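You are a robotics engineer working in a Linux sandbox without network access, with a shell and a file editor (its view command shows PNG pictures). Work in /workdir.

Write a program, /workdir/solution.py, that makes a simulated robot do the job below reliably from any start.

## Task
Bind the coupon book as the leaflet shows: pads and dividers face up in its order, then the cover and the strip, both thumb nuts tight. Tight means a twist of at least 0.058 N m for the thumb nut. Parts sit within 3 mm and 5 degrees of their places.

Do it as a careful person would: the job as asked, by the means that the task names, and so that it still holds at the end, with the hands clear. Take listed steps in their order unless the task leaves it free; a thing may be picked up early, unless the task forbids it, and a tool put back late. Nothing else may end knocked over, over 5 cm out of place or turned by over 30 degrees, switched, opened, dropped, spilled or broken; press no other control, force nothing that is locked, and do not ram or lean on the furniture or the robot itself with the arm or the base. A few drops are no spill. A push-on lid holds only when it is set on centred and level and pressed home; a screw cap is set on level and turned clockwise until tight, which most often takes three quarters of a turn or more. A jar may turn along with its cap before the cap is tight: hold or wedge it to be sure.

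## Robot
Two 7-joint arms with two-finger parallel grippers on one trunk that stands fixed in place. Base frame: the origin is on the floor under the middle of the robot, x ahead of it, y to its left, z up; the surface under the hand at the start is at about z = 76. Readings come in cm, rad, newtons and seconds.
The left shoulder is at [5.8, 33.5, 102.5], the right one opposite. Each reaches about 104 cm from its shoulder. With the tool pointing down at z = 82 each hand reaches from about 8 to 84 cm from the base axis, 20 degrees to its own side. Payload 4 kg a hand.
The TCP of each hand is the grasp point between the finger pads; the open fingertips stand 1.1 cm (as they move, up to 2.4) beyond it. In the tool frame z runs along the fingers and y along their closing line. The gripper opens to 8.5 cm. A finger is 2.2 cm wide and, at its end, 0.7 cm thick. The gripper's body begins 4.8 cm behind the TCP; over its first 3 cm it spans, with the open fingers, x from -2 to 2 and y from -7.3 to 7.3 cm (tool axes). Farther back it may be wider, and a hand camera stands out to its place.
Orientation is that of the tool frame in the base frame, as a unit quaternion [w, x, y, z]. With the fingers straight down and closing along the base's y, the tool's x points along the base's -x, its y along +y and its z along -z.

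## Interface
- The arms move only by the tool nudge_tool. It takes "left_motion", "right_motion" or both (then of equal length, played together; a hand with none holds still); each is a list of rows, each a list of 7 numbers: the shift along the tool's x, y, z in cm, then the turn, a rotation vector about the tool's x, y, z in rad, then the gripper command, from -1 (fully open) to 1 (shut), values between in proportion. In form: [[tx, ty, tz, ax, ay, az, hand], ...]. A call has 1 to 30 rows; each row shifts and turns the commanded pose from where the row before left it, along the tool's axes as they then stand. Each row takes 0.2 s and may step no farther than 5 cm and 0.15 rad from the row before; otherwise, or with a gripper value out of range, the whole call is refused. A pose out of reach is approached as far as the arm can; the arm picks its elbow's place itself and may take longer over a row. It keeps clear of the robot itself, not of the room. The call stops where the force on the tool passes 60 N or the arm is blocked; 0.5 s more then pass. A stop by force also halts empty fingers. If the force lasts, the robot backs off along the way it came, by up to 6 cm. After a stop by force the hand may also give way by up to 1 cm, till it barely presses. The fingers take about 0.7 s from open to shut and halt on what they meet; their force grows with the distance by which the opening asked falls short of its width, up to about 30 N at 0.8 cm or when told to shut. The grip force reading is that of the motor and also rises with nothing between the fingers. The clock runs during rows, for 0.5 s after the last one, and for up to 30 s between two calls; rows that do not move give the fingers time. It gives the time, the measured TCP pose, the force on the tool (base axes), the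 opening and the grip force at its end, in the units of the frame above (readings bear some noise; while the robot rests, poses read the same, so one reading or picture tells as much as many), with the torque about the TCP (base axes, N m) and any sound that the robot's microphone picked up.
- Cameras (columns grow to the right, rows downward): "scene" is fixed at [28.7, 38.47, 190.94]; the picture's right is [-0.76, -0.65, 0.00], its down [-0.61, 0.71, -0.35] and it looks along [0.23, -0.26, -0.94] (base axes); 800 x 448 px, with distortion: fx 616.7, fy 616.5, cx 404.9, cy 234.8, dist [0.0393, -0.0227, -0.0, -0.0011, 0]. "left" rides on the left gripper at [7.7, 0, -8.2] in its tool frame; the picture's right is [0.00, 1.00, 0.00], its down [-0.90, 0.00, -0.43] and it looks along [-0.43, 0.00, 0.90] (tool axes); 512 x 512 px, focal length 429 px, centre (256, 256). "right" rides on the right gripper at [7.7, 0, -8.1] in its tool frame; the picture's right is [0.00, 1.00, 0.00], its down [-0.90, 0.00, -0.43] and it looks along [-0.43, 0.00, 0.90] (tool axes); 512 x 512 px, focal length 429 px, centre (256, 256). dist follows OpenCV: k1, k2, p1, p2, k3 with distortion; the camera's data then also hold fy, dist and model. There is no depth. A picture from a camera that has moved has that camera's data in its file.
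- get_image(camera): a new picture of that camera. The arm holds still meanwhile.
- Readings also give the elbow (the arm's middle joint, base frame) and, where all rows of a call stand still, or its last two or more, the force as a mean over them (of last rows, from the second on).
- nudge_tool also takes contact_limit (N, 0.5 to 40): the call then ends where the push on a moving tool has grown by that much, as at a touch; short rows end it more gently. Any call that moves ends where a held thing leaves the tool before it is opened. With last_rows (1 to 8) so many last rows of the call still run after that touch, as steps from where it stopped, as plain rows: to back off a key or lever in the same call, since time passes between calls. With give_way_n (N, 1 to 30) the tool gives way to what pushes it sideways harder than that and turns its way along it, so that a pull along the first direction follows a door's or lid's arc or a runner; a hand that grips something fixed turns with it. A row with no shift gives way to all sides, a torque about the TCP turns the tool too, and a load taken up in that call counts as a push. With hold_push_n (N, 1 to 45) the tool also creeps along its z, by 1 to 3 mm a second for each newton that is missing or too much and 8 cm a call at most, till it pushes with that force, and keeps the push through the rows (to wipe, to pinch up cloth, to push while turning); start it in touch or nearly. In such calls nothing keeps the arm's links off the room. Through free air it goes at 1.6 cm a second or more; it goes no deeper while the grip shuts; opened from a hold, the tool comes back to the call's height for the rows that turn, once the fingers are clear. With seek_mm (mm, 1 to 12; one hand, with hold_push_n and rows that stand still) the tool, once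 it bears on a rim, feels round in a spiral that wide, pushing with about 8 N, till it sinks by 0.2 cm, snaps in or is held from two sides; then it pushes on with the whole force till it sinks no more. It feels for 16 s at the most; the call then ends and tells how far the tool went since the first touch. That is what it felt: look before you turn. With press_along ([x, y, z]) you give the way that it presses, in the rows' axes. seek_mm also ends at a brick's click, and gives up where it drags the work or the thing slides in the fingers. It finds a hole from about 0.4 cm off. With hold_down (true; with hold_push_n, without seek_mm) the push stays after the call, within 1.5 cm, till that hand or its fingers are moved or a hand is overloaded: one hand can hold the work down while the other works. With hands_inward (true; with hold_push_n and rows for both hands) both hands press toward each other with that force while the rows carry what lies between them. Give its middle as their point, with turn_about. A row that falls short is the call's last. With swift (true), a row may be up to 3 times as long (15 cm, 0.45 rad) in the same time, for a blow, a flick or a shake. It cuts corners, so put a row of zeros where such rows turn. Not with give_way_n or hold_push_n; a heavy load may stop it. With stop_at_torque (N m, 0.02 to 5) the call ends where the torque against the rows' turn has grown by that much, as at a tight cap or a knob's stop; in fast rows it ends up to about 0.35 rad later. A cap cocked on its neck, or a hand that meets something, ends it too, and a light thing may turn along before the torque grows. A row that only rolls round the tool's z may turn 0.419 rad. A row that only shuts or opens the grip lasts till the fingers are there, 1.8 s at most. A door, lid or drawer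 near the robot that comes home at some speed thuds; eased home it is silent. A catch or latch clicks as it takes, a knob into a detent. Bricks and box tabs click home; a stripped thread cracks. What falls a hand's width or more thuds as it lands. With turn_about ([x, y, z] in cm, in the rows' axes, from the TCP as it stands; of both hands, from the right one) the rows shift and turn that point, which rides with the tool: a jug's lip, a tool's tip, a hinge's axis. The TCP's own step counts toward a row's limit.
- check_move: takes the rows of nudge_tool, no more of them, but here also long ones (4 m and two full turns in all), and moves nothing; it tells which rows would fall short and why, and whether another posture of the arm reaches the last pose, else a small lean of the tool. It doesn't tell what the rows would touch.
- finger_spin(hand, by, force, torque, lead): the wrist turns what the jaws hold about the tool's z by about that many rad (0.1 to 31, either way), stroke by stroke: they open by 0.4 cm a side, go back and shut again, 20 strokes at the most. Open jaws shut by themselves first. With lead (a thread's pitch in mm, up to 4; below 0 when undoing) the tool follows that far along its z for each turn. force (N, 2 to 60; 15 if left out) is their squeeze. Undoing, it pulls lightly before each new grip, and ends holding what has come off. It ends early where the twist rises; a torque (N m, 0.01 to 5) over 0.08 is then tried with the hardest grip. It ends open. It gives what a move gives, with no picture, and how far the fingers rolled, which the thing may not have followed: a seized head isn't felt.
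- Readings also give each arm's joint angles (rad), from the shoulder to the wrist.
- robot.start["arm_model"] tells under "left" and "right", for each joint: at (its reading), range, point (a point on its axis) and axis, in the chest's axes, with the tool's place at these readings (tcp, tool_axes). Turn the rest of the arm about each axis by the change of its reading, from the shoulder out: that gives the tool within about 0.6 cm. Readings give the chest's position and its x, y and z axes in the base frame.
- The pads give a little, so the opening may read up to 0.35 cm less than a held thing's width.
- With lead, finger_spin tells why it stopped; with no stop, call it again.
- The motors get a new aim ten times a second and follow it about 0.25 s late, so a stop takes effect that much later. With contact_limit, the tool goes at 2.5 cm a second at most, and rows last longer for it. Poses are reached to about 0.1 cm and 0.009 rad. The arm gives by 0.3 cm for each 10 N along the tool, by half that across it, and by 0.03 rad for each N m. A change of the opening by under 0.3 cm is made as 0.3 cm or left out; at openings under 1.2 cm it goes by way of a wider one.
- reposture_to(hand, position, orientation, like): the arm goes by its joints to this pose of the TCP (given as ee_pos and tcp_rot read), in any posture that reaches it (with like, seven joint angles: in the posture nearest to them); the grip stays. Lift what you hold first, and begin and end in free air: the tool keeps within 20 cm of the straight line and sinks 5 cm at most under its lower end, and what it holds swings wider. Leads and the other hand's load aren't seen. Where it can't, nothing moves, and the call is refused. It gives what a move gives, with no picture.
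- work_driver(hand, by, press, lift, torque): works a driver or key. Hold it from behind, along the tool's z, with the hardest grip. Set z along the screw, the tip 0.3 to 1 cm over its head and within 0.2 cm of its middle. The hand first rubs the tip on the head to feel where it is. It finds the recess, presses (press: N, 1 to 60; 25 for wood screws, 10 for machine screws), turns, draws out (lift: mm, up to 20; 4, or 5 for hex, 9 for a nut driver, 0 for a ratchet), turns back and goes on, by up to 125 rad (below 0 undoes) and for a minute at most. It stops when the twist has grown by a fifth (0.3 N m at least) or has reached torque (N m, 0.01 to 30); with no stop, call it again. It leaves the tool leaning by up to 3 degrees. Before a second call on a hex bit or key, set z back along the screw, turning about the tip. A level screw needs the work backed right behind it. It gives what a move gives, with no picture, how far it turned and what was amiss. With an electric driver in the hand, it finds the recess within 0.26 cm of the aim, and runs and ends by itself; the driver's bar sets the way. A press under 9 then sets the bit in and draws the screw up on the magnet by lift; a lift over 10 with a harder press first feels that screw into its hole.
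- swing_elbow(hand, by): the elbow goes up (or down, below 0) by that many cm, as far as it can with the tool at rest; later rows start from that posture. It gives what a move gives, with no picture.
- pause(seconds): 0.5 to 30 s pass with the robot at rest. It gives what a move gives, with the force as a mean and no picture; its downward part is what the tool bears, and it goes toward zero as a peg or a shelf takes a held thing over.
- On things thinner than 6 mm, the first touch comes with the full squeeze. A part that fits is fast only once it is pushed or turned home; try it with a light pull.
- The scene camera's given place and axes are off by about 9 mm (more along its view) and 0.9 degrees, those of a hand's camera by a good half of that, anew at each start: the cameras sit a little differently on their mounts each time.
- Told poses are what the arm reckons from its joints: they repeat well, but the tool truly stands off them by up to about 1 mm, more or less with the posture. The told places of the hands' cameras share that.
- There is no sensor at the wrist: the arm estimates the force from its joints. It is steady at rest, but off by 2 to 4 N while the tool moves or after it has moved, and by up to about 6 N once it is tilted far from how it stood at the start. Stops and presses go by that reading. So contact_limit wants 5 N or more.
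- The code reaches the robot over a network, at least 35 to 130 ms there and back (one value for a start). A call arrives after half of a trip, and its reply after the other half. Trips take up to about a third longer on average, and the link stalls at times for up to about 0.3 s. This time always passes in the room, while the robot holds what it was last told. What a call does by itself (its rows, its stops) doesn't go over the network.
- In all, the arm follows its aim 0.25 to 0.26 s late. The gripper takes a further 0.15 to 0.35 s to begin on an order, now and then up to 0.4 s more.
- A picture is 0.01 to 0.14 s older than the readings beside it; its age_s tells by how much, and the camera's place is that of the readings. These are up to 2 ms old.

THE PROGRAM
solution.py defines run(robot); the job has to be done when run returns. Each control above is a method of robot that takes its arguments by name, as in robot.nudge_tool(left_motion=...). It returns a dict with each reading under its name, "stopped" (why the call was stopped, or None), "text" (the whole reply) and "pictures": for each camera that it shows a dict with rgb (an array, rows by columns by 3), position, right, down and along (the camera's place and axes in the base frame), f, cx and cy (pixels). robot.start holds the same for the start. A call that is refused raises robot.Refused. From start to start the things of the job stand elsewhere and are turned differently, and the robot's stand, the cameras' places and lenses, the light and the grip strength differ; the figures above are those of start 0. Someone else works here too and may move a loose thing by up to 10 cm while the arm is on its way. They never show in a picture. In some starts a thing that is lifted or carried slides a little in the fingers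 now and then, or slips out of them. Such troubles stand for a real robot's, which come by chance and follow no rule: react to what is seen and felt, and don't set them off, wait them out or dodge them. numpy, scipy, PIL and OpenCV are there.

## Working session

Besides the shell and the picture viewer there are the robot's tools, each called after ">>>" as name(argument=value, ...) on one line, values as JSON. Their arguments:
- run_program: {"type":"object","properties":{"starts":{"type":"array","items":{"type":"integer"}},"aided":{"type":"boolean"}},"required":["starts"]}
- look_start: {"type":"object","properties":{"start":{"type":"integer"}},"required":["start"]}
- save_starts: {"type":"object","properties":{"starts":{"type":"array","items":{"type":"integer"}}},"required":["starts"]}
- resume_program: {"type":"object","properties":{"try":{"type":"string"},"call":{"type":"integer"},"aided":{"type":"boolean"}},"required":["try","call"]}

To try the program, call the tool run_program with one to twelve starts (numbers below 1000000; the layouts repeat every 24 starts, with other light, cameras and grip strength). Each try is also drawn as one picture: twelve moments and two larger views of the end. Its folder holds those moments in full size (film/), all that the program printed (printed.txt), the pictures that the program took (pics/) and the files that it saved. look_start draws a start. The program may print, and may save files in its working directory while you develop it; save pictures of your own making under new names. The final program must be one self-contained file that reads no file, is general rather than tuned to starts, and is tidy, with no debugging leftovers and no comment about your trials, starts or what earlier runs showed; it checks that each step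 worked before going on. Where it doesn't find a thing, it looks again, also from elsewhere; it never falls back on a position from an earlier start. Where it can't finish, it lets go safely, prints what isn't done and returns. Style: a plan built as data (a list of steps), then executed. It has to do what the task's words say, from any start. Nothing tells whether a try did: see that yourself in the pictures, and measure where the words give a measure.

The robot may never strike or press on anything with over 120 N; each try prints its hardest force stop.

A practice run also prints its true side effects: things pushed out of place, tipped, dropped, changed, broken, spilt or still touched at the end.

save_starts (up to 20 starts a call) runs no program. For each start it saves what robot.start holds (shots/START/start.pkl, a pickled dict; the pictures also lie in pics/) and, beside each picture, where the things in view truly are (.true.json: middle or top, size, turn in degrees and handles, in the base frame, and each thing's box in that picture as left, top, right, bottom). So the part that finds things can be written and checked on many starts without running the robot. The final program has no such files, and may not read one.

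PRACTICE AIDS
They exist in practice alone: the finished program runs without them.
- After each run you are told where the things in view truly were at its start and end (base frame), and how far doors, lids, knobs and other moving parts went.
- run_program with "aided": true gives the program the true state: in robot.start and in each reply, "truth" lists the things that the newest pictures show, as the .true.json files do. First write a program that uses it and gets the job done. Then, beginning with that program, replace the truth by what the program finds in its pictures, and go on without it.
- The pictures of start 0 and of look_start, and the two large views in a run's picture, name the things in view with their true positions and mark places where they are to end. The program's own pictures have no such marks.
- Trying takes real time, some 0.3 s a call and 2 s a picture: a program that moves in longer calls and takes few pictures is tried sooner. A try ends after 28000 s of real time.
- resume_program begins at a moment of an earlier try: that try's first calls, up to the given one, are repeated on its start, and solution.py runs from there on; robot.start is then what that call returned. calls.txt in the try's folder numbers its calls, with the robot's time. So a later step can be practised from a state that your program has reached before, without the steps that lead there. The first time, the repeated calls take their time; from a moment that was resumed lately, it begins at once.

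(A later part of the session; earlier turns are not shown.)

>>> run_program(starts=[1,3,5,7,8,10,11,13,17,18,20,22], aided=true)

```text
start 1: the program ran to its end; ended at 974 s after 569 calls; force stops 0; side effects: book nut0 is still touched; book cover is still touched; picture: runs/027_start1/film.png
truly, at the start (base frame, cm): blue coupon pad middle [48.1, -8.5, 77.7], turned -135.0 degrees; teal tab divider middle [73.1, 16.6, 77.5], turned -135.0 degrees; green coupon pad middle [91.4, 22.5, 77.7], turned -135.0 degrees; brown tab divider middle [42.1, -26.7, 77.5], turned -135.0 degrees; yellow coupon pad middle [36.4, -20.1, 77.7], turned -135.0 degrees; red tab divider middle [78.6, 34.4, 77.5], turned -135.0 degrees; orange coupon pad middle [67.4, 23.1, 77.7], turned -135.0 degrees; white tab divider middle [53.8, -15.1, 77.5], turned -135.0 degrees; pink coupon pad middle [85.2, 28.7, 77.7], turned -135.0 degrees; floral front cover middle [41.9, -2.3, 77.5], turned -135.0 degrees; binding strip middle [79.7, 10.8, 77.5], turned -135.0 degrees; thumb nut middle [60.7, 16.8, 77.2], turned -7.0 degrees; thumb nut middle [68.4, -3.2, 77.2], turned 56.0 degrees; box lid middle [50.2, -37.5, 85.7], turned -135.0 degrees; gift box middle [50.2, -37.5, 80.8], turned -135.0 degrees; blue card offcut middle [62.9, -30.4, 76.0], turned -73.0 degrees
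truly, at the end (base frame, cm): blue coupon pad middle [65.1, 1.1, 77.2], turned -134.0 degrees; teal tab divider middle [64.8, 0.7, 77.6], turned -134.0 degrees; green coupon pad middle [65.2, 1.2, 77.9], turned -134.0 degrees; brown tab divider middle [64.8, 0.8, 78.3], turned -134.0 degrees; yellow coupon pad middle [65.2, 1.1, 78.7], turned -134.0 degrees; red tab divider middle [64.8, 0.7, 79.1], turned -133.0 degrees; orange coupon pad middle [65.2, 1.1, 79.4], turned -133.0 degrees; white tab divider middle [64.8, 0.8, 79.8], turned -134.0 degrees; pink coupon pad middle [65.2, 1.2, 80.2], turned -134.0 degrees; floral front cover middle [65.2, 1.2, 80.6], turned -134.0 degrees; binding strip middle [66.5, 0.0, 80.9], turned -133.0 degrees; thumb nut middle [69.2, 2.8, 81.7], turned 36.0 degrees; thumb nut middle [63.7, -3.0, 82.2], turned 30.0 degrees; back cover middle [65.2, 1.1, 79.3], turned -134.0 degrees; grey work board middle [60.5, 4.6, 76.7], turned -135.0 degrees; book leaflet middle [76.7, -11.8, 89.3], turned -135.0 degrees
truly, parts that move: top right drawer cabinet drawer slides from 0 (shut) to 315 (open) mm: 0 at the start, 0 to 0 on the way, 0 at the end; lemon print bag clip lever turns from 0 (shut) to 20 (open) degrees: -0 at the start, -0 to -0 on the way, -0 at the end; embosser lever turns from -22 (shut) to 2 (open) degrees: -22 at the start, -22 to -22 on the way, -22 at the end; grey floral bag clip lever turns from 0 (shut) to 20 (open) degrees: -0 at the start, -0 to -0 on the way, -0 at the end
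While laying the yellow pad on the posts: the yellow pad has left the fingers.
While laying the orange pad on the posts: the orange pad has left the fingers.
While laying the orange pad on the posts: the orange pad has left the fingers.
While laying the orange pad on the posts: the fingers missed the orange pad.
While laying the orange pad on the posts: the orange pad has left the fingers.
While laying the front cover on the posts: the front cover has left the fingers.
While laying the front cover on the posts: the fingers missed the front cover.
While laying the front cover on the posts: the fingers missed the front cover.
While laying the front cover on the posts: the fingers missed the front cover.
While laying the front cover on the posts: the fingers missed the front cover.
While setting on the left thumb nut: the thumb nut has left the fingers.
CRASH ^^^^^^^^^^^^^^^^^^^^^^^^^^^^^^^^^^^^^^^^^^^^^
  File "solution.py", line 1929, in dev_call
    if time.time() - T0 > DEV.get("limit", 6600): raise RuntimeError("out of real time")
                                                  ^^^^^^^^^^^^^^^^^^^^^^^^^^^^^^^^^^^^^^
RuntimeError: out of real time

start 3: the program ran to its end; ended at 934 s after 606 calls; force stops 0; side effects: book nut1 is still touched; book cover is still touched; picture: runs/027_start3/film.png
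truly, at the start (base frame, cm): blue coupon pad middle [48.1, -8.5, 77.7], turned -135.0 degrees; teal tab divider middle [73.1, 16.6, 77.5], turned -135.0 degrees; green coupon pad middle [91.4, 22.5, 77.7], turned -135.0 degrees; brown tab divider middle [42.1, -26.7, 77.5], turned -135.0 degrees; yellow coupon pad middle [36.4, -20.1, 77.7], turned -135.0 degrees; red tab divider middle [78.6, 34.4, 77.5], turned -135.0 degrees; orange coupon pad middle [67.4, 23.1, 77.7], turned -135.0 degrees; white tab divider middle [53.8, -15.1, 77.5], turned -135.0 degrees; pink coupon pad middle [85.2, 28.7, 77.7], turned -135.0 degrees; floral front cover middle [41.9, -2.3, 77.5], turned -135.0 degrees; binding strip middle [79.7, 10.8, 77.5], turned -135.0 degrees; thumb nut middle [61.7, 12.4, 77.2], turned 44.0 degrees; thumb nut middle [53.8, 0.6, 77.2], turned 36.0 degrees; box lid middle [50.2, -37.5, 85.7], turned -135.0 degrees; gift box middle [50.2, -37.5, 80.8], turned -135.0 degrees; blue card offcut middle [62.9, -30.4, 76.0], turned -73.0 degrees
truly, at the end (base frame, cm): blue coupon pad middle [64.2, 1.1, 77.2], turned -139.0 degrees; teal tab divider middle [63.8, 0.8, 77.6], turned -139.0 degrees; green coupon pad middle [64.2, 1.1, 77.9], turned -139.0 degrees; brown tab divider middle [63.8, 0.8, 78.3], turned -139.0 degrees; yellow coupon pad middle [64.3, 1.2, 78.7], turned -139.0 degrees; red tab divider middle [63.8, 0.8, 79.1], turned -139.0 degrees; orange coupon pad middle [64.3, 1.2, 79.5], turned -139.0 degrees; white tab divider middle [63.8, 0.8, 79.8], turned -139.0 degrees; pink coupon pad middle [64.2, 1.2, 80.2], turned -139.0 degrees; floral front cover middle [64.3, 1.2, 80.6], turned -139.0 degrees; binding strip middle [65.4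, -0.2, 80.9], turned -140.0 degrees; thumb nut middle [68.4, 2.5, 81.7], turned 127.0 degrees; thumb nut middle [62.4, -2.8, 82.0], turned -84.0 degrees; back cover middle [64.2, 1.2, 79.3], turned -139.0 degrees; grey work board middle [60.5, 4.6, 76.7], turned -135.0 degrees; book leaflet middle [76.7, -11.8, 89.3], turned -135.0 degrees
truly, parts that move: top right drawer cabinet drawer slides from 0 (shut) to 315 (open) mm: 0 at the start, 0 to 0 on the way, 0 at the end; lemon print bag clip lever turns from 0 (shut) to 20 (open) degrees: -0 at the start, -0 to -0 on the way, -0 at the end
While laying the brown divider on the posts: the book is not where it was.
While laying the binding strip on the posts: the binding strip is not where it was.
While tightening the right thumb nut: the book is not where it was.
While tightening the right thumb nut: the book is not where it was.
While tightening the right thumb nut: the book is not where it was.
CRASH ^^^^^^^^^^^^^^^^^^^^^^^^^^^^^^^^^^^^^^^^^^^^^
  File "solution.py", line 1929, in dev_call
    if time.time() - T0 > DEV.get("limit", 6600): raise RuntimeError("out of real time")
                                                  ^^^^^^^^^^^^^^^^^^^^^^^^^^^^^^^^^^^^^^
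RuntimeError: out of real time

start 5: the program ran to its end; ended at 831 s after 530 calls; force stops 0; side effects: book nut1 is still touched; book cover is still touched; picture: runs/027_start5/film.png
truly, at the start (base frame, cm): blue coupon pad middle [51.6, 2.1, 77.7], turned -135.0 degrees; teal tab divider middle [76.6, 27.2, 77.5], turned -135.0 degrees; green coupon pad middle [94.9, 33.1, 77.7], turned -135.0 degrees; brown tab divider middle [45.7, -16.1, 77.5], turned -135.0 degrees; yellow coupon pad middle [40.0, -9.5, 77.7], turned -135.0 degrees; red tab divider middle [82.2, 45.0, 77.5], turned -135.0 degrees; orange coupon pad middle [70.9, 33.7, 77.7], turned -135.0 degrees; white tab divider middle [57.3, -4.4, 77.5], turned -135.0 degrees; pink coupon pad middle [88.7, 39.3, 77.7], turned -135.0 degrees; floral front cover middle [45.5, 8.3, 77.5], turned -135.0 degrees; binding strip middle [83.2, 21.4, 77.5], turned -135.0 degrees; thumb nut middle [72.9, 9.8, 77.2], turned 157.0 degrees; thumb nut middle [60.7, 13.9, 77.2], turned -152.0 degrees; box lid middle [53.7, -26.9, 85.7], turned -135.0 degrees; gift box middle [53.7, -26.9, 80.8], turned -135.0 degrees; blue card offcut middle [66.4, -19.8, 76.0], turned -73.0 degrees
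truly, at the end (base frame, cm): blue coupon pad middle [67.6, 11.9, 77.2], turned -137.0 degrees; teal tab divider middle [67.2, 11.5, 77.6], turned -137.0 degrees; green coupon pad middle [67.7, 11.9, 77.9], turned -137.0 degrees; brown tab divider middle [67.2, 11.5, 78.3], turned -137.0 degrees; yellow coupon pad middle [67.7, 11.9, 78.7], turned -137.0 degrees; red tab divider middle [67.3, 11.5, 79.1], turned -137.0 degrees; orange coupon pad middle [67.7, 12.0, 79.4], turned -137.0 degrees; white tab divider middle [67.3, 11.5, 79.8], turned -137.0 degrees; pink coupon pad middle [67.7, 12.0, 80.2], turned -137.0 degrees; floral front cover middle [67.7, 12.0, 80.6], turned -137.0 degrees; binding strip middle [68.9, 10.7, 80.9], turned -137.0 degrees; thumb nut middle [66.0, 7.9, 82.0], turned 100.0 degrees; grey work board middle [64.0, 15.2, 76.7], turned -135.0 degrees; back cover middle [67.7, 11.9, 79.3], turned -137.0 degrees; book leaflet middle [80.3, -1.2, 89.3], turned -135.0 degrees; blue card offcut middle [66.4, -19.8, 76.0], turned -73.0 degrees
truly, parts that move: top right drawer cabinet drawer slides from 0 (shut) to 315 (open) mm: 0 at the start, 0 to 0 on the way, 0 at the end; lemon print bag clip lever turns from 0 (shut) to 20 (open) degrees: -0 at the start, -0 to -0 on the way, -0 at the end
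While laying the brown divider on the posts: the fingers missed the brown divider.
While laying the brown divider on the posts: the fingers missed the brown divider.
While laying the brown divider on the posts: the brown divider can't be made out in the fingers.
CRASH ^^^^^^^^^^^^^^^^^^^^^^^^^^^^^^^^^^^^^^^^^^^^^
  File "solution.py", line 1929, in dev_call
    if time.time() - T0 > DEV.get("limit", 6600): raise RuntimeError("out of real time")
                                                  ^^^^^^^^^^^^^^^^^^^^^^^^^^^^^^^^^^^^^^
RuntimeError: out of real time

start 7: the program ran to its end; ended at 760 s after 483 calls; force stops 0; side effects: book nut0 is still touched; book cover is still touched; picture: runs/027_start7/film.png
truly, at the start (base frame, cm): blue coupon pad middle [48.1, -8.5, 77.7], turned -135.0 degrees; teal tab divider middle [73.1, 16.6, 77.5], turned -135.0 degrees; green coupon pad middle [91.4, 22.5, 77.7], turned -135.0 degrees; brown tab divider middle [42.1, -26.7, 77.5], turned -135.0 degrees; yellow coupon pad middle [36.4, -20.1, 77.7], turned -135.0 degrees; red tab divider middle [78.6, 34.4, 77.5], turned -135.0 degrees; orange coupon pad middle [67.4, 23.1, 77.7], turned -135.0 degrees; white tab divider middle [53.8, -15.1, 77.5], turned -135.0 degrees; pink coupon pad middle [85.2, 28.7, 77.7], turned -135.0 degrees; floral front cover middle [41.9, -2.3, 77.5], turned -135.0 degrees; binding strip middle [79.7, 10.8, 77.5], turned -135.0 degrees; thumb nut middle [56.1, 15.6, 77.2], turned -66.0 degrees; thumb nut middle [54.2, 4.1, 77.2], turned 95.0 degrees; box lid middle [50.2, -37.5, 85.7], turned -135.0 degrees; gift box middle [50.2, -37.5, 80.8], turned -135.0 degrees; grey work board middle [60.5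, 4.6, 76.7], turned -135.0 degrees
truly, at the end (base frame, cm): blue coupon pad middle [64.5, 0.9, 77.2], turned -138.0 degrees; teal tab divider middle [64.0, 0.5, 77.6], turned -138.0 degrees; green coupon pad middle [64.5, 0.9, 78.0], turned -138.0 degrees; brown tab divider middle [64.0, 0.5, 78.3], turned -138.0 degrees; yellow coupon pad middle [64.5, 0.9, 78.7], turned -138.0 degrees; red tab divider middle [64.0, 0.5, 79.1], turned -138.0 degrees; orange coupon pad middle [64.5, 1.0, 79.5], turned -138.0 degrees; white tab divider middle [64.1, 0.6, 79.8], turned -138.0 degrees; pink coupon pad middle [64.5, 0.9, 80.2], turned -138.0 degrees; floral front cover middle [64.5, 1.0, 80.6], turned -138.0 degrees; binding strip middle [65.7, -0.3, 80.9], turned -137.0 degrees; thumb nut middle [62.7, -3.1, 82.1], turned -27.0 degrees; thumb nut middle [68.6, 2.3, 81.7], turned -164.0 degrees; back cover middle [64.5, 0.9, 79.3], turned -137.0 degrees; grey work board middle [60.5, 4.6, 76.7], turned -135.0 degrees; book leaflet middle [76.7, -11.8, 89.3], turned -135.0 degrees
truly, parts that move: lemon print bag clip lever turns from 0 (shut) to 20 (open) degrees: -0 at the start, -0 to -0 on the way, -0 at the end
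While tightening the right thumb nut: the book is not where it was.
CRASH ^^^^^^^^^^^^^^^^^^^^^^^^^^^^^^^^^^^^^^^^^^^^^
  File "solution.py", line 1929, in dev_call
    if time.time() - T0 > DEV.get("limit", 6600): raise RuntimeError("out of real time")
                                                  ^^^^^^^^^^^^^^^^^^^^^^^^^^^^^^^^^^^^^^
RuntimeError: out of real time

start 8: the program ran to its end; ended at 1044 s after 630 calls; force stops 0; side effects: none; picture: runs/027_start8/film.png
truly, at the start (base frame, cm): blue coupon pad middle [40.0, 23.0, 77.7], turned -90.0 degrees; teal tab divider middle [40.0, 58.4, 77.5], turned -90.0 degrees; green coupon pad middle [48.7, 75.5, 77.7], turned -90.0 degrees; brown tab divider middle [48.7, 5.9, 77.5], turned -90.0 degrees; yellow coupon pad middle [40.0, 6.5, 77.7], turned -90.0 degrees; red tab divider middle [31.3, 74.9, 77.5], turned -90.0 degrees; orange coupon pad middle [31.3, 59.0, 77.7], turned -90.0 degrees; white tab divider middle [48.7, 22.4, 77.5], turned -90.0 degrees; pink coupon pad middle [40.0, 75.5, 77.7], turned -90.0 degrees; floral front cover middle [31.3, 23.0, 77.5], turned -90.0 degrees; binding strip middle [48.7, 59.0, 77.5], turned -90.0 degrees; thumb nut middle [31.2, 31.9, 77.2], turned -76.0 degrees; thumb nut middle [50.5, 41.9, 77.2], turned 140.0 degrees; box lid middle [62.0, 4.0, 85.7], turned -90.0 degrees; long marker cap middle [62.1, 73.2, 77.5], turned 83.0 degrees; back cover middle [44.5, 41.0, 79.3], turned -90.0 degrees
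truly, at the end (base frame, cm): blue coupon pad middle [44.4, 40.8, 77.2], turned -83.0 degrees; teal tab divider middle [44.4, 40.2, 77.6], turned -82.0 degrees; green coupon pad middle [44.3, 40.7, 77.9], turned -83.0 degrees; brown tab divider middle [44.5, 40.2, 78.3], turned -83.0 degrees; yellow coupon pad middle [44.4, 40.7, 78.7], turned -83.0 degrees; red tab divider middle [44.4, 40.2, 79.0], turned -83.0 degrees; orange coupon pad middle [44.3, 40.7, 79.4], turned -83.0 degrees; white tab divider middle [37.0, 39.7, 76.7], turned -96.0 degrees; pink coupon pad middle [40.0, 75.5, 77.7], turned -90.0 degrees; floral front cover middle [44.3, 40.7, 79.9], turned -83.0 degrees; binding strip middle [48.7, 59.0, 77.5], turned -90.0 degrees; thumb nut middle [31.2, 31.9, 77.2], turned -76.0 degrees; thumb nut middle [50.5, 41.9, 77.2], turned 140.0 degrees; grey work board middle [39.5, 41.0, 76.7], turned -90.0 degrees; back cover middle [44.3, 40.7, 79.3], turned -83.0 degrees
truly, parts that move: top right drawer cabinet drawer slides from 0 (shut) to 315 (open) mm: 0 at the start, 0 to 0 on the way, 0 at the end; lemon print bag clip lever turns from 0 (shut) to 20 (open) degrees: -0 at the start, -0 to -0 on the way, -0 at the end; grey floral bag clip lever turns from 0 (shut) to 20 (open) degrees: -0 at the start, -0 to -0 on the way, -0 at the end
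While laying the green pad on the posts: the book is not where it was.
While laying the green pad on the posts: the book is not where it was.
While laying the green pad on the posts: the green pad has left the fingers.
While laying the green pad on the posts: the book is not where it was.
While laying the green pad on the posts: the book is not where it was.
While laying the green pad on the posts: the book is not where it was.
While laying the yellow pad on the posts: the yellow pad has left the fingers.
While laying the yellow pad on the posts: the book is not where it was.
While laying the yellow pad on the posts: the yellow pad won't go on the posts.
While laying the pink pad on the posts: the pink pad has left the fingers.
While laying the pink pad on the posts: the pink pad is not where it was.
While laying the pink pad on the posts: the fingers missed the pink pad.
While laying the pink pad on the posts: the pink pad is not where it was.
While laying the pink pad on the posts: the fingers missed the pink pad.
While laying the pink pad on the posts: the pink pad is not where it was.
While laying the pink pad on the posts: the fingers missed the pink pad.
Not done: laying the pink pad on the posts; laying the front cover on the posts; laying the binding strip on the posts; setting on the left thumb nut; setting on the right thumb nut; tightening the left thumb nut; tightening the right thumb nut.

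start 10: the program ran to its end; ended at 714 s after 434 calls; force stops 0; side effects: book nut1 is still touched; book cover is still touched; picture: runs/027_start10/film.png
truly, at the start (base frame, cm): blue coupon pad middle [48.1, -15.5, 77.7], turned -135.0 degrees; teal tab divider middle [73.1, 9.5, 77.5], turned -135.0 degrees; green coupon pad middle [91.4, 15.4, 77.7], turned -135.0 degrees; brown tab divider middle [42.2, -33.8, 77.5], turned -135.0 degrees; yellow coupon pad middle [36.4, -27.2, 77.7], turned -135.0 degrees; red tab divider middle [78.6, 27.3, 77.5], turned -135.0 degrees; orange coupon pad middle [67.4, 16.1, 77.7], turned -135.0 degrees; white tab divider middle [53.8, -22.1, 77.5], turned -135.0 degrees; pink coupon pad middle [85.2, 21.6, 77.7], turned -135.0 degrees; floral front cover middle [41.9, -9.4, 77.5], turned -135.0 degrees; binding strip middle [79.7, 3.8, 77.5], turned -135.0 degrees; thumb nut middle [69.5, -8.1, 77.2], turned -32.0 degrees; thumb nut middle [61.6, 0.4, 77.2], turned -111.0 degrees; box lid middle [50.2, -44.5, 85.7], turned -135.0 degrees; gift box middle [50.2, -44.5, 80.8], turned -135.0 degrees; blue card offcut middle [62.9, -37.5, 76.0], turned -73.0 degrees
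truly, at the end (base frame, cm): blue coupon pad middle [64.4, -5.9, 77.2], turned -137.0 degrees; teal tab divider middle [63.9, -6.4, 77.6], turned -137.0 degrees; green coupon pad middle [64.3, -6.0, 77.9], turned -136.0 degrees; brown tab divider middle [63.9, -6.4, 78.3], turned -137.0 degrees; yellow coupon pad middle [64.4, -6.0, 78.7], turned -137.0 degrees; red tab divider middle [63.9, -6.4, 79.1], turned -137.0 degrees; orange coupon pad middle [64.4, -6.0, 79.5], turned -137.0 degrees; white tab divider middle [63.9, -6.4, 79.8], turned -137.0 degrees; pink coupon pad middle [64.4, -6.0, 80.2], turned -137.0 degrees; floral front cover middle [64.4, -6.0, 80.6], turned -137.0 degrees; binding strip middle [65.7, -7.3, 80.9], turned -137.0 degrees; thumb nut middle [68.5, -4.5, 81.7], turned 26.0 degrees; thumb nut middle [62.7, -10.0, 81.9], turned -22.0 degrees; back cover middle [64.4, -6.0, 79.3], turned -137.0 degrees; grey work board middle [60.5, -2.5, 76.7], turned -135.0 degrees; book leaflet middle [76.7, -18.9, 89.3], turned -135.0 degrees
truly, parts that move: top right drawer cabinet drawer slides from 0 (shut) to 315 (open) mm: 0 at the start, 0 to 0 on the way, 0 at the end; lemon print bag clip lever turns from 0 (shut) to 20 (open) degrees: -0 at the start, -0 to -0 on the way, -0 at the end; grey floral bag clip lever turns from 0 (shut) to 20 (open) degrees: -0 at the start, -0 to -0 on the way, -0 at the end
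CRASH ^^^^^^^^^^^^^^^^^^^^^^^^^^^^^^^^^^^^^^^^^^^^^
  File "solution.py", line 1929, in dev_call
    if time.time() - T0 > DEV.get("limit", 6600): raise RuntimeError("out of real time")
                                                  ^^^^^^^^^^^^^^^^^^^^^^^^^^^^^^^^^^^^^^
RuntimeError: out of real time

start 11: the program ran to its end; ended at 695 s after 427 calls; force stops 0; side effects: book nut0 is still touched; book cover is still touched; picture: runs/027_start11/film.png
truly, at the start (base frame, cm): blue coupon pad middle [51.6, -4.9, 77.7], turned -135.0 degrees; teal tab divider middle [76.6, 20.1, 77.5], turned -135.0 degrees; green coupon pad middle [94.9, 26.0, 77.7], turned -135.0 degrees; brown tab divider middle [45.7, -23.2, 77.5], turned -135.0 degrees; yellow coupon pad middle [40.0, -16.6, 77.7], turned -135.0 degrees; red tab divider middle [82.2, 37.9, 77.5], turned -135.0 degrees; orange coupon pad middle [70.9, 26.7, 77.7], turned -135.0 degrees; white tab divider middle [57.3, -11.5, 77.5], turned -135.0 degrees; pink coupon pad middle [88.7, 32.2, 77.7], turned -135.0 degrees; floral front cover middle [45.5, 1.2, 77.5], turned -135.0 degrees; binding strip middle [83.2, 14.4, 77.5], turned -135.0 degrees; thumb nut middle [57.4, 18.5, 77.2], turned 47.0 degrees; thumb nut middle [64.6, 9.8, 77.2], turned -172.0 degrees; box lid middle [53.7, -33.9, 85.7], turned -135.0 degrees; grey work board middle [64.0, 8.1, 76.7], turned -135.0 degrees; back cover middle [67.5, 4.6, 79.3], turned -135.0 degrees
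truly, at the end (base frame, cm): blue coupon pad middle [67.8, 4.5, 77.2], turned -137.0 degrees; teal tab divider middle [67.5, 4.2, 77.6], turned -137.0 degrees; green coupon pad middle [67.9, 4.6, 77.9], turned -137.0 degrees; brown tab divider middle [67.4, 4.1, 78.3], turned -137.0 degrees; yellow coupon pad middle [67.9, 4.6, 78.7], turned -137.0 degrees; red tab divider middle [67.4, 4.1, 79.1], turned -138.0 degrees; orange coupon pad middle [67.9, 4.6, 79.5], turned -137.0 degrees; white tab divider middle [67.4, 4.1, 79.8], turned -137.0 degrees; pink coupon pad middle [67.9, 4.5, 80.2], turned -137.0 degrees; floral front cover middle [67.9, 4.6, 80.6], turned -137.0 degrees; binding strip middle [69.1, 3.2, 80.9], turned -138.0 degrees; thumb nut middle [66.2, 0.6, 82.0], turned 110.0 degrees; thumb nut middle [72.0, 6.0, 81.7], turned -98.0 degrees; back cover middle [67.9, 4.6, 79.3], turned -137.0 degrees; grey work board middle [64.0, 8.1, 76.7], turned -135.0 degrees; book leaflet middle [80.3, -8.3, 89.3], turned -135.0 degrees
truly, parts that move: lemon print bag clip lever turns from 0 (shut) to 20 (open) degrees: -0 at the start, -0 to -0 on the way, -0 at the end
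CRASH ^^^^^^^^^^^^^^^^^^^^^^^^^^^^^^^^^^^^^^^^^^^^^
  File "solution.py", line 1929, in dev_call
    if time.time() - T0 > DEV.get("limit", 6600): raise RuntimeError("out of real time")
                                                  ^^^^^^^^^^^^^^^^^^^^^^^^^^^^^^^^^^^^^^
RuntimeError: out of real time

start 13: the program ran to its end; ended at 725 s after 428 calls; force stops 0; side effects: book nut1 is still touched; book cover is still touched; picture: runs/027_start13/film.png
truly, at the start (base frame, cm): blue coupon pad middle [40.0, 18.0, 77.7], turned -90.0 degrees; teal tab divider middle [40.0, 53.4, 77.5], turned -90.0 degrees; green coupon pad middle [48.7, 70.5, 77.7], turned -90.0 degrees; brown tab divider middle [48.7, 0.9, 77.5], turned -90.0 degrees; yellow coupon pad middle [40.0, 1.5, 77.7], turned -90.0 degrees; red tab divider middle [31.3, 69.9, 77.5], turned -90.0 degrees; orange coupon pad middle [31.3, 54.0, 77.7], turned -90.0 degrees; white tab divider middle [48.7, 17.4, 77.5], turned -90.0 degrees; pink coupon pad middle [40.0, 70.5, 77.7], turned -90.0 degrees; floral front cover middle [31.3, 18.0, 77.5], turned -90.0 degrees; binding strip middle [48.7, 54.0, 77.5], turned -90.0 degrees; thumb nut middle [49.2, 26.9, 77.2], turned 89.0 degrees; box lid middle [62.0, -1.0, 85.7], turned -90.0 degrees; long marker cap middle [62.1, 68.2, 77.5], turned 83.0 degrees; lilac crystal pen middle [65.5, 69.8, 77.4], turned 85.0 degrees; white pencil middle [67.5, 68.7, 77.4], turned 83.0 degrees
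truly, at the end (base frame, cm): blue coupon pad middle [44.9, 35.9, 77.2], turned -89.0 degrees; teal tab divider middle [44.9, 35.3, 77.6], turned -89.0 degrees; green coupon pad middle [44.9, 35.9, 77.9], turned -89.0 degrees; brown tab divider middle [44.9, 35.3, 78.3], turned -89.0 degrees; yellow coupon pad middle [44.9, 35.9, 78.7], turned -89.0 degrees; red tab divider middle [44.9, 35.3, 79.1], turned -89.0 degrees; orange coupon pad middle [44.9, 36.0, 79.4], turned -89.0 degrees; white tab divider middle [44.9, 35.4, 79.8], turned -89.0 degrees; pink coupon pad middle [44.9, 36.0, 80.2], turned -89.0 degrees; floral front cover middle [44.9, 36.0, 80.6], turned -89.0 degrees; binding strip middle [46.6, 35.9, 80.9], turned -89.0 degrees; thumb nut middle [46.6, 39.9, 81.7], turned -175.0 degrees; thumb nut middle [46.8, 31.9, 81.9], turned 82.0 degrees; grey work board middle [39.5, 36.0, 76.7], turned -90.0 degrees; back cover middle [44.9, 35.9, 79.3], turned -89.0 degrees; book leaflet middle [62.6, 35.9, 89.3], turned -90.0 degrees
truly, parts that move: top right drawer cabinet drawer slides from 0 (shut) to 315 (open) mm: 0 at the start, 0 to 0 on the way, 0 at the end; lemon print bag clip lever turns from 0 (shut) to 20 (open) degrees: -0 at the start, -0 to -0 on the way, -0 at the end; grey floral bag clip lever turns from 0 (shut) to 20 (open) degrees: -0 at the start, -0 to -0 on the way, -0 at the end
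CRASH ^^^^^^^^^^^^^^^^^^^^^^^^^^^^^^^^^^^^^^^^^^^^^
  File "solution.py", line 1929, in dev_call
    if time.time() - T0 > DEV.get("limit", 6600): raise RuntimeError("out of real time")
                                                  ^^^^^^^^^^^^^^^^^^^^^^^^^^^^^^^^^^^^^^
RuntimeError: out of real time

start 17: the program ran to its end; ended at 151 s after 87 calls; force stops 0; side effects: none; picture: runs/027_start17/film.png
truly, at the start (base frame, cm): blue coupon pad middle [40.0, 18.0, 77.7], turned -90.0 degrees; teal tab divider middle [40.0, 53.4, 77.5], turned -90.0 degrees; green coupon pad middle [48.7, 70.5, 77.7], turned -90.0 degrees; brown tab divider middle [48.7, 0.9, 77.5], turned -90.0 degrees; yellow coupon pad middle [40.0, 1.5, 77.7], turned -90.0 degrees; red tab divider middle [31.3, 69.9, 77.5], turned -90.0 degrees; orange coupon pad middle [31.3, 54.0, 77.7], turned -90.0 degrees; white tab divider middle [48.7, 17.4, 77.5], turned -90.0 degrees; pink coupon pad middle [40.0, 70.5, 77.7], turned -90.0 degrees; floral front cover middle [31.3, 18.0, 77.5], turned -90.0 degrees; binding strip middle [48.7, 54.0, 77.5], turned -90.0 degrees; thumb nut middle [37.4, 38.1, 77.2], turned 117.0 degrees; thumb nut middle [28.6, 5.7, 77.2], turned -148.0 degrees; box lid middle [62.0, -1.0, 85.7], turned -90.0 degrees; book leaflet middle [62.6, 35.9, 89.3], turned -90.0 degrees; back cover middle [44.5, 36.0, 79.3], turned -90.0 degrees
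truly, at the end (base frame, cm): blue coupon pad middle [40.0, 18.0, 77.7], turned -90.0 degrees; teal tab divider middle [40.0, 53.4, 77.5], turned -90.0 degrees; green coupon pad middle [48.7, 70.5, 77.7], turned -90.0 degrees; brown tab divider middle [48.7, 0.9, 77.5], turned -90.0 degrees; yellow coupon pad middle [40.0, 1.5, 77.7], turned -90.0 degrees; red tab divider middle [31.3, 69.9, 77.5], turned -90.0 degrees; orange coupon pad middle [31.3, 54.0, 77.7], turned -90.0 degrees; white tab divider middle [48.7, 17.4, 77.5], turned -90.0 degrees; pink coupon pad middle [40.0, 70.5, 77.7], turned -90.0 degrees; floral front cover middle [31.3, 18.0, 77.5], turned -90.0 degrees; binding strip middle [48.7, 54.0, 77.5], turned -90.0 degrees; thumb nut middle [37.4, 38.1, 77.2], turned 117.0 degrees; thumb nut middle [28.6, 5.7, 77.2], turned -148.0 degrees; grey work board middle [39.5, 36.0, 76.7], turned -90.0 degrees; back cover middle [44.5, 36.0, 79.3], turned -90.0 degrees
While calibrating the other camera: the right camera sees too little to be calibrated.
While calibrating the other camera: the right camera sees too little to be calibrated.
While calibrating the other camera: the right camera sees too little to be calibrated.
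Not done: calibrating the other camera; laying the blue pad on the posts; laying the teal divider on the posts; laying the green pad on the posts; laying the brown divider on the posts; laying the yellow pad on the posts; laying the red divider on the posts; laying the orange pad on the posts; laying the white divider on the posts; laying the pink pad on the posts; laying the front cover on the posts; laying the binding strip on the posts; setting on the left thumb nut; setting on the right thumb nut; tightening the left thumb nut; tightening the right thumb nut.

start 18: the program ran to its end; ended at 797 s after 473 calls; force stops 0; side effects: book nut0 is still touched; book cover is still touched; picture: runs/027_start18/film.png
truly, at the start (base frame, cm): blue coupon pad middle [45.0, 18.0, 77.7], turned -90.0 degrees; teal tab divider middle [45.0, 53.4, 77.5], turned -90.0 degrees; green coupon pad middle [53.7, 70.5, 77.7], turned -90.0 degrees; brown tab divider middle [53.7, 0.9, 77.5], turned -90.0 degrees; yellow coupon pad middle [45.0, 1.5, 77.7], turned -90.0 degrees; red tab divider middle [36.3, 69.9, 77.5], turned -90.0 degrees; orange coupon pad middle [36.3, 54.0, 77.7], turned -90.0 degrees; white tab divider middle [53.7, 17.4, 77.5], turned -90.0 degrees; pink coupon pad middle [45.0, 70.5, 77.7], turned -90.0 degrees; floral front cover middle [36.3, 18.0, 77.5], turned -90.0 degrees; binding strip middle [53.7, 54.0, 77.5], turned -90.0 degrees; thumb nut middle [32.9, 41.3, 77.2], turned -43.0 degrees; thumb nut middle [41.8, 40.4, 77.2], turned -117.0 degrees; box lid middle [67.0, -1.0, 85.7], turned -90.0 degrees; gift box middle [67.0, -1.0, 80.8], turned -90.0 degrees; grey work board middle [44.5, 36.0, 76.7],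 turned -90.0 degrees
truly, at the end (base frame, cm): blue coupon pad middle [50.2, 36.0, 77.2], turned -93.0 degrees; teal tab divider middle [50.2, 35.4, 77.6], turned -93.0 degrees; green coupon pad middle [50.3, 36.0, 77.9], turned -93.0 degrees; brown tab divider middle [50.2, 35.3, 78.3], turned -93.0 degrees; yellow coupon pad middle [50.3, 35.9, 78.7], turned -93.0 degrees; red tab divider middle [50.2, 35.4, 79.1], turned -93.0 degrees; orange coupon pad middle [50.3, 36.0, 79.4], turned -94.0 degrees; white tab divider middle [50.2, 35.4, 79.8], turned -94.0 degrees; pink coupon pad middle [50.3, 36.0, 80.2], turned -94.0 degrees; floral front cover middle [50.3, 36.0, 80.6], turned -94.0 degrees; binding strip middle [52.0, 35.9, 80.9], turned -93.0 degrees; thumb nut middle [51.9, 31.9, 82.0], turned 178.0 degrees; thumb nut middle [52.3, 39.9, 81.6], turned -126.0 degrees; back cover middle [50.3, 36.0, 79.3], turned -93.0 degrees; grey work board middle [44.5, 36.0, 76.7], turned -90.0 degrees; book leaflet middle [67.6, 35.9, 89.3], turned -90.0 degrees
truly, parts that move: top right drawer cabinet drawer slides from 0 (shut) to 315 (open) mm: 0 at the start, 0 to 0 on the way, 0 at the end; lemon print bag clip lever turns from 0 (shut) to 20 (open) degrees: -0 at the start, -0 to -0 on the way, -0 at the end; grey floral bag clip lever turns from 0 (shut) to 20 (open) degrees: -0 at the start, -0 to -0 on the way, -0 at the end
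While laying the green pad on the posts: the book is not where it was.
While tightening the right thumb nut: the book is not where it was.
CRASH ^^^^^^^^^^^^^^^^^^^^^^^^^^^^^^^^^^^^^^^^^^^^^
  File "solution.py", line 1929, in dev_call
    if time.time() - T0 > DEV.get("limit", 6600): raise RuntimeError("out of real time")
                                                  ^^^^^^^^^^^^^^^^^^^^^^^^^^^^^^^^^^^^^^
RuntimeError: out of real time

start 20: the program ran to its end; ended at 672 s after 480 calls; force stops 0; side effects: none; picture: runs/027_start20/film.png
truly, at the start (base frame, cm): blue coupon pad middle [48.1, -1.4, 77.7], turned -135.0 degrees; teal tab divider middle [73.1, 23.6, 77.5], turned -135.0 degrees; green coupon pad middle [91.4, 29.6, 77.7], turned -135.0 degrees; brown tab divider middle [42.1, -19.6, 77.5], turned -135.0 degrees; yellow coupon pad middle [36.4, -13.1, 77.7], turned -135.0 degrees; red tab divider middle [78.6, 41.5, 77.5], turned -135.0 degrees; orange coupon pad middle [67.4, 30.2, 77.7], turned -135.0 degrees; white tab divider middle [53.8, -8.0, 77.5], turned -135.0 degrees; pink coupon pad middle [85.2, 35.7, 77.7], turned -135.0 degrees; floral front cover middle [41.9, 4.7, 77.5], turned -135.0 degrees; binding strip middle [79.7, 17.9, 77.5], turned -135.0 degrees; thumb nut middle [49.7, 18.6, 77.2], turned 110.0 degrees; thumb nut middle [30.8, -6.1, 77.2], turned 47.0 degrees; box lid middle [50.2, -30.4, 85.7], turned -135.0 degrees; gift box middle [50.2, -30.4, 80.8], turned -135.0 degrees; blue card offcut middle [62.9, -23.3, 76.0], turned -73.0 degrees
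truly, at the end (base frame, cm): blue coupon pad middle [64.3, 8.0, 77.2], turned -136.0 degrees; teal tab divider middle [64.0, 7.7, 77.5], turned -136.0 degrees; green coupon pad middle [64.3, 8.0, 77.9], turned -136.0 degrees; brown tab divider middle [64.0, 7.6, 78.3], turned -136.0 degrees; yellow coupon pad middle [64.4, 8.1, 78.7], turned -136.0 degrees; red tab divider middle [63.9, 7.6, 79.0], turned -137.0 degrees; orange coupon pad middle [64.4, 8.1, 79.4], turned -136.0 degrees; white tab divider middle [63.9, 7.7, 79.8], turned -137.0 degrees; pink coupon pad middle [64.4, 8.1, 80.1], turned -137.0 degrees; floral front cover middle [64.4, 8.1, 80.6], turned -137.0 degrees; binding strip middle [65.6, 6.8, 80.9], turned -137.0 degrees; thumb nut middle [68.5, 9.5, 82.2], turned 109.0 degrees; thumb nut middle [62.7, 4.0, 82.2], turned 76.0 degrees; box lid middle [50.2, -30.4, 85.7], turned -135.0 degrees; gift box middle [50.2, -30.4, 80.8], turned -135.0 degrees
truly, parts that move: top right drawer cabinet drawer slides from 0 (shut) to 315 (open) mm: 0 at the start, 0 to 0 on the way, 0 at the end; lemon print bag clip lever turns from 0 (shut) to 20 (open) degrees: -0 at the start, -0 to -0 on the way, -0 at the end
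While tightening the left thumb nut: the book is not where it was.
While tightening the left thumb nut: the book is not where it was.
While tightening the left thumb nut: the book is not where it was.
While tightening the left thumb nut: the book is not where it was.
Not done: tightening the left thumb nut; tightening the right thumb nut.

start 22: the program ran to its end; ended at 485 s after 275 calls; force stops 0; side effects: none; picture: runs/027_start22/film.png
truly, at the start (base frame, cm): blue coupon pad middle [45.0, 18.0, 77.7], turned -90.0 degrees; teal tab divider middle [45.0, 53.4, 77.5], turned -90.0 degrees; green coupon pad middle [53.7, 70.5, 77.7], turned -90.0 degrees; brown tab divider middle [53.7, 0.9, 77.5], turned -90.0 degrees; yellow coupon pad middle [45.0, 1.5, 77.7], turned -90.0 degrees; red tab divider middle [36.3, 69.9, 77.5], turned -90.0 degrees; orange coupon pad middle [36.3, 54.0, 77.7], turned -90.0 degrees; white tab divider middle [53.7, 17.4, 77.5], turned -90.0 degrees; pink coupon pad middle [45.0, 70.5, 77.7], turned -90.0 degrees; floral front cover middle [36.3, 18.0, 77.5], turned -90.0 degrees; binding strip middle [53.7, 54.0, 77.5], turned -90.0 degrees; thumb nut middle [44.5, 43.9, 77.2], turned -165.0 degrees; thumb nut middle [33.1, 28.2, 77.2], turned 135.0 degrees; long marker cap middle [67.1, 68.2, 77.5], turned 83.0 degrees; box lid middle [67.0, -1.0, 85.7], turned -90.0 degrees; back cover middle [49.5, 36.0, 79.3], turned -90.0 degrees
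truly, at the end (base frame, cm): blue coupon pad middle [49.5, 36.0, 77.2], turned -90.0 degrees; teal tab divider middle [49.5, 35.4, 77.6], turned -90.0 degrees; green coupon pad middle [48.6, 50.7, 77.7], turned -93.0 degrees; brown tab divider middle [53.7, 0.9, 77.5], turned -90.0 degrees; yellow coupon pad middle [45.0, 1.5, 77.7], turned -90.0 degrees; red tab divider middle [36.3, 69.9, 77.5], turned -90.0 degrees; orange coupon pad middle [36.3, 54.0, 77.7], turned -90.0 degrees; white tab divider middle [53.7, 17.4, 77.5], turned -90.0 degrees; pink coupon pad middle [45.0, 70.5, 77.7], turned -90.0 degrees; floral front cover middle [36.3, 18.0, 77.5], turned -90.0 degrees; binding strip middle [53.7, 54.0, 77.5], turned -90.0 degrees; thumb nut middle [44.5, 43.9, 77.2], turned -165.0 degrees; thumb nut middle [33.1, 28.2, 77.2], turned 135.0 degrees; grey work board middle [44.5, 36.0, 76.7], turned -90.0 degrees; back cover middle [49.5, 36.0, 79.3], turned -90.0 degrees
truly, parts that move: top right drawer cabinet drawer slides from 0 (shut) to 315 (open) mm: 0 at the start, 0 to 0 on the way, 0 at the end; lemon print bag clip lever turns from 0 (shut) to 20 (open) degrees: -0 at the start, -0 to -0 on the way, -0 at the end
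While laying the teal divider on the posts: the teal divider has left the fingers.
While laying the green pad on the posts: the book is not where it was.
While laying the green pad on the posts: the book is not where it was.
While laying the green pad on the posts: the book is not where it was.
While laying the green pad on the posts: the green pad has left the fingers.
While laying the green pad on the posts: the book is not where it was.
While laying the green pad on the posts: the book is not where it was.
While laying the green pad on the posts: the book is not where it was.
Not done: laying the green pad on the posts; laying the brown divider on the posts; laying the yellow pad on the posts; laying the red divider on the posts; laying the orange pad on the posts; laying the white divider on the posts; laying the pink pad on the posts; laying the front cover on the posts; laying the binding strip on the posts; setting on the left thumb nut; setting on the right thumb nut; tightening the left thumb nut; tightening the right thumb nut.
```

```bash
cd /workdir; for s in 10 13; do echo START $s; grep -E "^==|real [0-9]+ s" runs/027_start$s/dev.txt | paste - - | sed 's/ on the posts//' | cut -c1-90; done; awk '/== tightening the left/,0' runs/027_start10/dev.txt | cut -c1-210 | head -60
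```

```text
START 10
== finding the parts t 0.0	   real 263 s
== calibrating the other camera t 48.7	   real 101 s
== laying the blue pad t 101.8	   real 58 s
== laying the teal divider t 124.7	   real 68 s
== laying the green pad t 148.4	   real 73 s
== laying the brown divider t 173.5	   real 98 s
== laying the yellow pad t 199.6	   real 69 s
== laying the red divider t 221.5	   real 100 s
== laying the orange pad t 251.0	   real 67 s
== laying the white divider t 272.3	   real 96 s
== laying the pink pad t 299.7	   real 105 s
== laying the front cover t 328.2	   real 126 s
== laying the binding strip t 348.5	   real 127 s
== setting on the left thumb nut t 376.8	   real 91 s
== setting on the right thumb nut t 396.2	   real 89 s
== tightening the left thumb nut t 413.7	   real 3213 s
== tightening the right thumb nut t 601.2	
START 13
== finding the parts t 0.0	   real 260 s
== calibrating the other camera t 45.5	   real 109 s
== laying the blue pad t 97.0	   real 85 s
== laying the teal divider t 133.8	   real 70 s
== laying the green pad t 159.4	   real 106 s
== laying the brown divider t 191.6	   real 135 s
== laying the yellow pad t 229.5	   real 83 s
== laying the red divider t 255.8	   real 93 s
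== laying the orange pad t 282.1	   real 82 s
== laying the white divider t 304.6	   real 101 s
== laying the pink pad t 328.6	   real 97 s
== laying the front cover t 351.7	   real 119 s
== laying the binding strip t 376.5	   real 141 s
== setting on the left thumb nut t 403.4	   real 115 s
== setting on the right thumb nut t 426.7	   real 119 s
== tightening the left thumb nut t 449.4	   real 3077 s
== tightening the right thumb nut t 620.9	
== tightening the left thumb nut t 413.7
   [pic 65 bring_hands t430.7]
   book True support 0.75 sight 0.81 moved [-0.   -0.05] -0.02  vs truth [-0.01 -0.04  0.  ] yaw -0.1 tilt 0.0/0
   twists mean 0.063 sd 0.074 0.1 [68.27, -4.28, 89.71] [0.2, 0.2, 1.4] real 1641
   pressed left [57.58, -8.21, 82.44] [-4.8, 2.3, 18.1]
   [pic 66 tighten t463.5]
   book True support 0.64 sight 0.97 moved [-0.07  0.01] -0.63  vs truth [-0.08 -0.02  0.  ] yaw -0.8 tilt 0.0/0
   stroke -84 [68.35, -4.29, 83.72] [ 0.7  1.2  0.9  0.7 -0.9  1.5 -1.2] nut 4.96 22.0 M 0.1 17.9 [57.65, -8.26, 82.4] t 473.6 real 1860
   stroke -83 [68.31, -4.21, 83.73] [ 0.7  1.2  1.   0.7 -0.9  1.5 -1.2] nut 4.93 18.2 M 0.17 17.5 [57.67, -8.27, 82.4] t 481.0 real 1983
   stroke -84 [68.33, -4.23, 83.7] [ 0.7  1.2  0.9  0.7 -0.9  1.5 -1.2] nut 4.89 18.5 M 0.02 18.2 [57.68, -8.28, 82.4] t 488.3 real 2100
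   stroke -84 [68.32, -4.21, 83.78] [ 0.7  1.2  1.   0.7 -0.9  1.5 -1.2] nut 4.85 23.5 M 0.08 18.4 [57.69, -8.25, 82.47] t 495.8 real 2238
   stroke -84 [68.32, -4.17, 83.83] [ 0.7  1.2  0.9  0.7 -0.9  1.5 -1.2] nut 4.81 22.7 M 0.14 17.9 [57.7, -8.25, 82.47] t 502.8 real 2441
   stroke -84 [68.33, -4.17, 83.79] [ 0.7  1.2  0.9  0.7 -0.9  1.5 -1.2] nut 4.78 22.5 M 0.21 17.7 [57.71, -8.25, 82.47] t 509.9 real 2641
   stroke -84 [68.34, -4.23, 83.75] [ 0.7  1.2  0.9  0.7 -0.9  1.5 -1.2] nut 4.74 18.5 M 0.14 18.2 [57.7, -8.26, 82.47] t 517.3 real 2836
   stroke -84 [68.33, -4.21, 83.72] [ 0.7  1.2  0.9  0.7 -0.9  1.5 -1.2] nut 4.70 21.7 M 0.18 18.2 [57.69, -8.25, 82.47] t 524.4 real 3018
   stroke -84 [68.28, -4.16, 83.79] [ 0.7  1.2  0.9  0.7 -0.9  1.5 -1.2] nut 4.67 22.1 M 0.11 18.2 [57.71, -8.25, 82.47] t 531.4 real 3206
   stroke -83 [68.32, -4.27, 83.82] [ 0.7  1.2  0.9  0.7 -0.9  1.5 -1.2] nut 4.63 19.4 M 0.11 18.2 [57.7, -8.25, 82.47] t 538.6 real 3400
   stroke -83 [68.3, -4.22, 83.74] [ 0.7  1.2  1.   0.7 -0.9  1.5 -1.2] nut 4.59 22.7 M 0.2 18.2 [57.7, -8.26, 82.48] t 545.7 real 3602
   stroke -84 [68.3, -4.19, 83.74] [ 0.7  1.2  0.9  0.7 -0.9  1.5 -1.2] nut 4.55 21.8 M 0.06 17.8 [57.73, -8.26, 82.49] t 552.7 real 3819
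   stroke -84 [68.33, -4.24, 83.74] [ 0.7  1.2  0.9  0.7 -0.9  1.5 -1.2] nut 4.52 22.3 M 0.0 18.5 [57.71, -8.26, 82.5] t 560.0 real 3955
   stroke -83 [68.3, -4.19, 83.78] [ 0.7  1.2  0.9  0.7 -0.9  1.5 -1.2] nut 4.48 19.2 M 0.09 18.6 [57.71, -8.25, 82.51] t 567.3 real 4084
   stroke -83 [68.28, -4.19, 83.75] [ 0.7  1.2  0.9  0.7 -0.9  1.5 -1.2] nut 4.44 23.2 M 0.05 18.4 [57.72, -8.26, 82.5] t 574.6 real 4243
   stroke 84 [68.31, -4.2, 83.82] [ 0.2  1.2 -0.9  0.6  0.9  1.5  1.2] nut 4.44 22.6 M 0.13 18.4 [57.73, -8.25, 82.5] t 579.6 real 4356
   twists mean 0.133 sd 0.071 22.2 [68.29, -4.15, 83.83] [-0.6, 1.0, 17.7] real 4611
   fell short left (np.float64(1.1727744881263547), np.float64(1.2498453104735157)) [ 1.5  1.1  0.8  1.8  1.7  0.4 -1.3]
   real 3213 s
   [pic 67 perform t601.2]
   after [([68.4, -4.4, 81.7], 25.0, 0), ([62.7, -10.0, 82.2], -122.0, 0), ([64.3, -5.9, 79.3], -136.0, 0)]
== tightening the right thumb nut t 601.2
   [pic 68 bring_hands t612.4]
   book True support 0.76 sight 0.92 moved [0.03 0.24] 0.38  vs truth [0.02 0.01 0.01] yaw 0.6 tilt 0.0/0
   twists mean 0.082 sd 0.075 0.1 [62.44, -9.78, 89.79] [-0.6, 2.2, 1.4] real 4859
   pressed left [67.35, 0.47, 82.39] [-2.2, 5.5, 17.5]
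   [pic 69 tighten t645.5]
   book True support 0.70 sight 0.96 moved [-0.09  0.03] -0.70  vs truth [-0.14 -0.03  0.01] yaw -0.1 tilt 0.0/0
   stroke -84 [62.71, -10.02, 83.78] [ 3.  -1.2  1.9  1.2  1.1  1.4 -2. ] nut 4.96 22.7 M 0.18 18.2 [67.42, 0.42, 82.39] t 656.6 real 5253
   stroke -84 [62.7, -10.02, 83.71] [ 3.  -1.2  1.9  1.2  1.1  1.4 -2. ] nut 4.93 18.0 M 0.15 18.0 [67.46, 0.41, 82.39] t 664.6 real 5497
   stroke -83 [62.72, -10.04, 83.77] [ 3.  -1.2  1.9  1.2  1.1  1.4 -2. ] nut 4.89 17.4 M 0.06 17.7 [67.46, 0.39, 82.39] t 672.8 real 5728
   stroke -83 [62.72, -10.04, 83.79] [ 3.  -1.2  1.9  1.1  1.1  1.4 -2. ] nut 4.85 18.8 M 0.04 17.8 [67.45, 0.39, 82.39] t 681.0 real 5935
   stroke -84 [62.7, -10.05, 83.74] [ 3.1 -1.2  2.   1.2  1.   1.4 -2. ] nut 4.81 22.9 M 0.06 17.8 [67.45, 0.4, 82.39] t 689.0 real 6118
   stroke -84 [62.72, -10.03, 83.72] [ 3.  -1.2  1.9  1.2  1.1  1.4 -2. ] nut 4.78 22.7 M 0.03 18.0 [67.46, 0.39, 82.39] t 697.2 real 6370
   stroke -84 [62.71, -10.05, 83.77] [ 3.  -1.2  1.9  1.2  1.1  1.4 -2. ] nut 4.74 23.1 M 0.27 17.8 [67.45, 0.39, 82.39] t 705.4 real 6586
   stroke -84 [62.71, -10.03, 83.75] [ 3.  -1.2  1.9  1.2  1.1  1.4 -2. ] nut 4.70 18.4 M -0.1 17.8 [67.46, 0.38, 82.39] t 713.6 real 6787
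Traceback (most recent call last):
  File "solution.py", line 1898, in run
    while left and perform(binder, left[0]):
                   ~~~~~~~^^^^^^^^^^^^^^^^^
  File "solution.py", line 1999, in perform
    ok = _perform(binder, step); print("   real %.0f s" % (time.time() - t0))
  File "solution.py", line 1887, in perform
    getattr(binder, step.action)(*step.arguments)
    ~~~~~~~~~~~~~~~~~~~~~~~~~~~~^^^^^^^^^^^^^^^^^
  File "solution.py", line 1815, in tighten
    self.stroke(arm, side, first - last, first - last)
    ~~~~~~~~~~~^^^^^^^^^^^^^^^^^^^^^^^^^^^^^^^^^^^^^^^
  File "solution.py", line 1945, in wrapped
    result = inner(*a, **k); after(result, *a, **k); return result
  File "solution.py", line 1850, in stroke
    arm.follow(idling + working, [NUT_OPENING] * len(idling) + [width - SQUEEZE] * len(working))
    ~~~~~~~~~~^^^^^^^^^^^^^^^^^^^^^^^^^^^^^^^^^^^^^^^^^^^^^^^^^^^^^^^^^^^^^^^^^^^^^^^^^^^^^^^^^^
```

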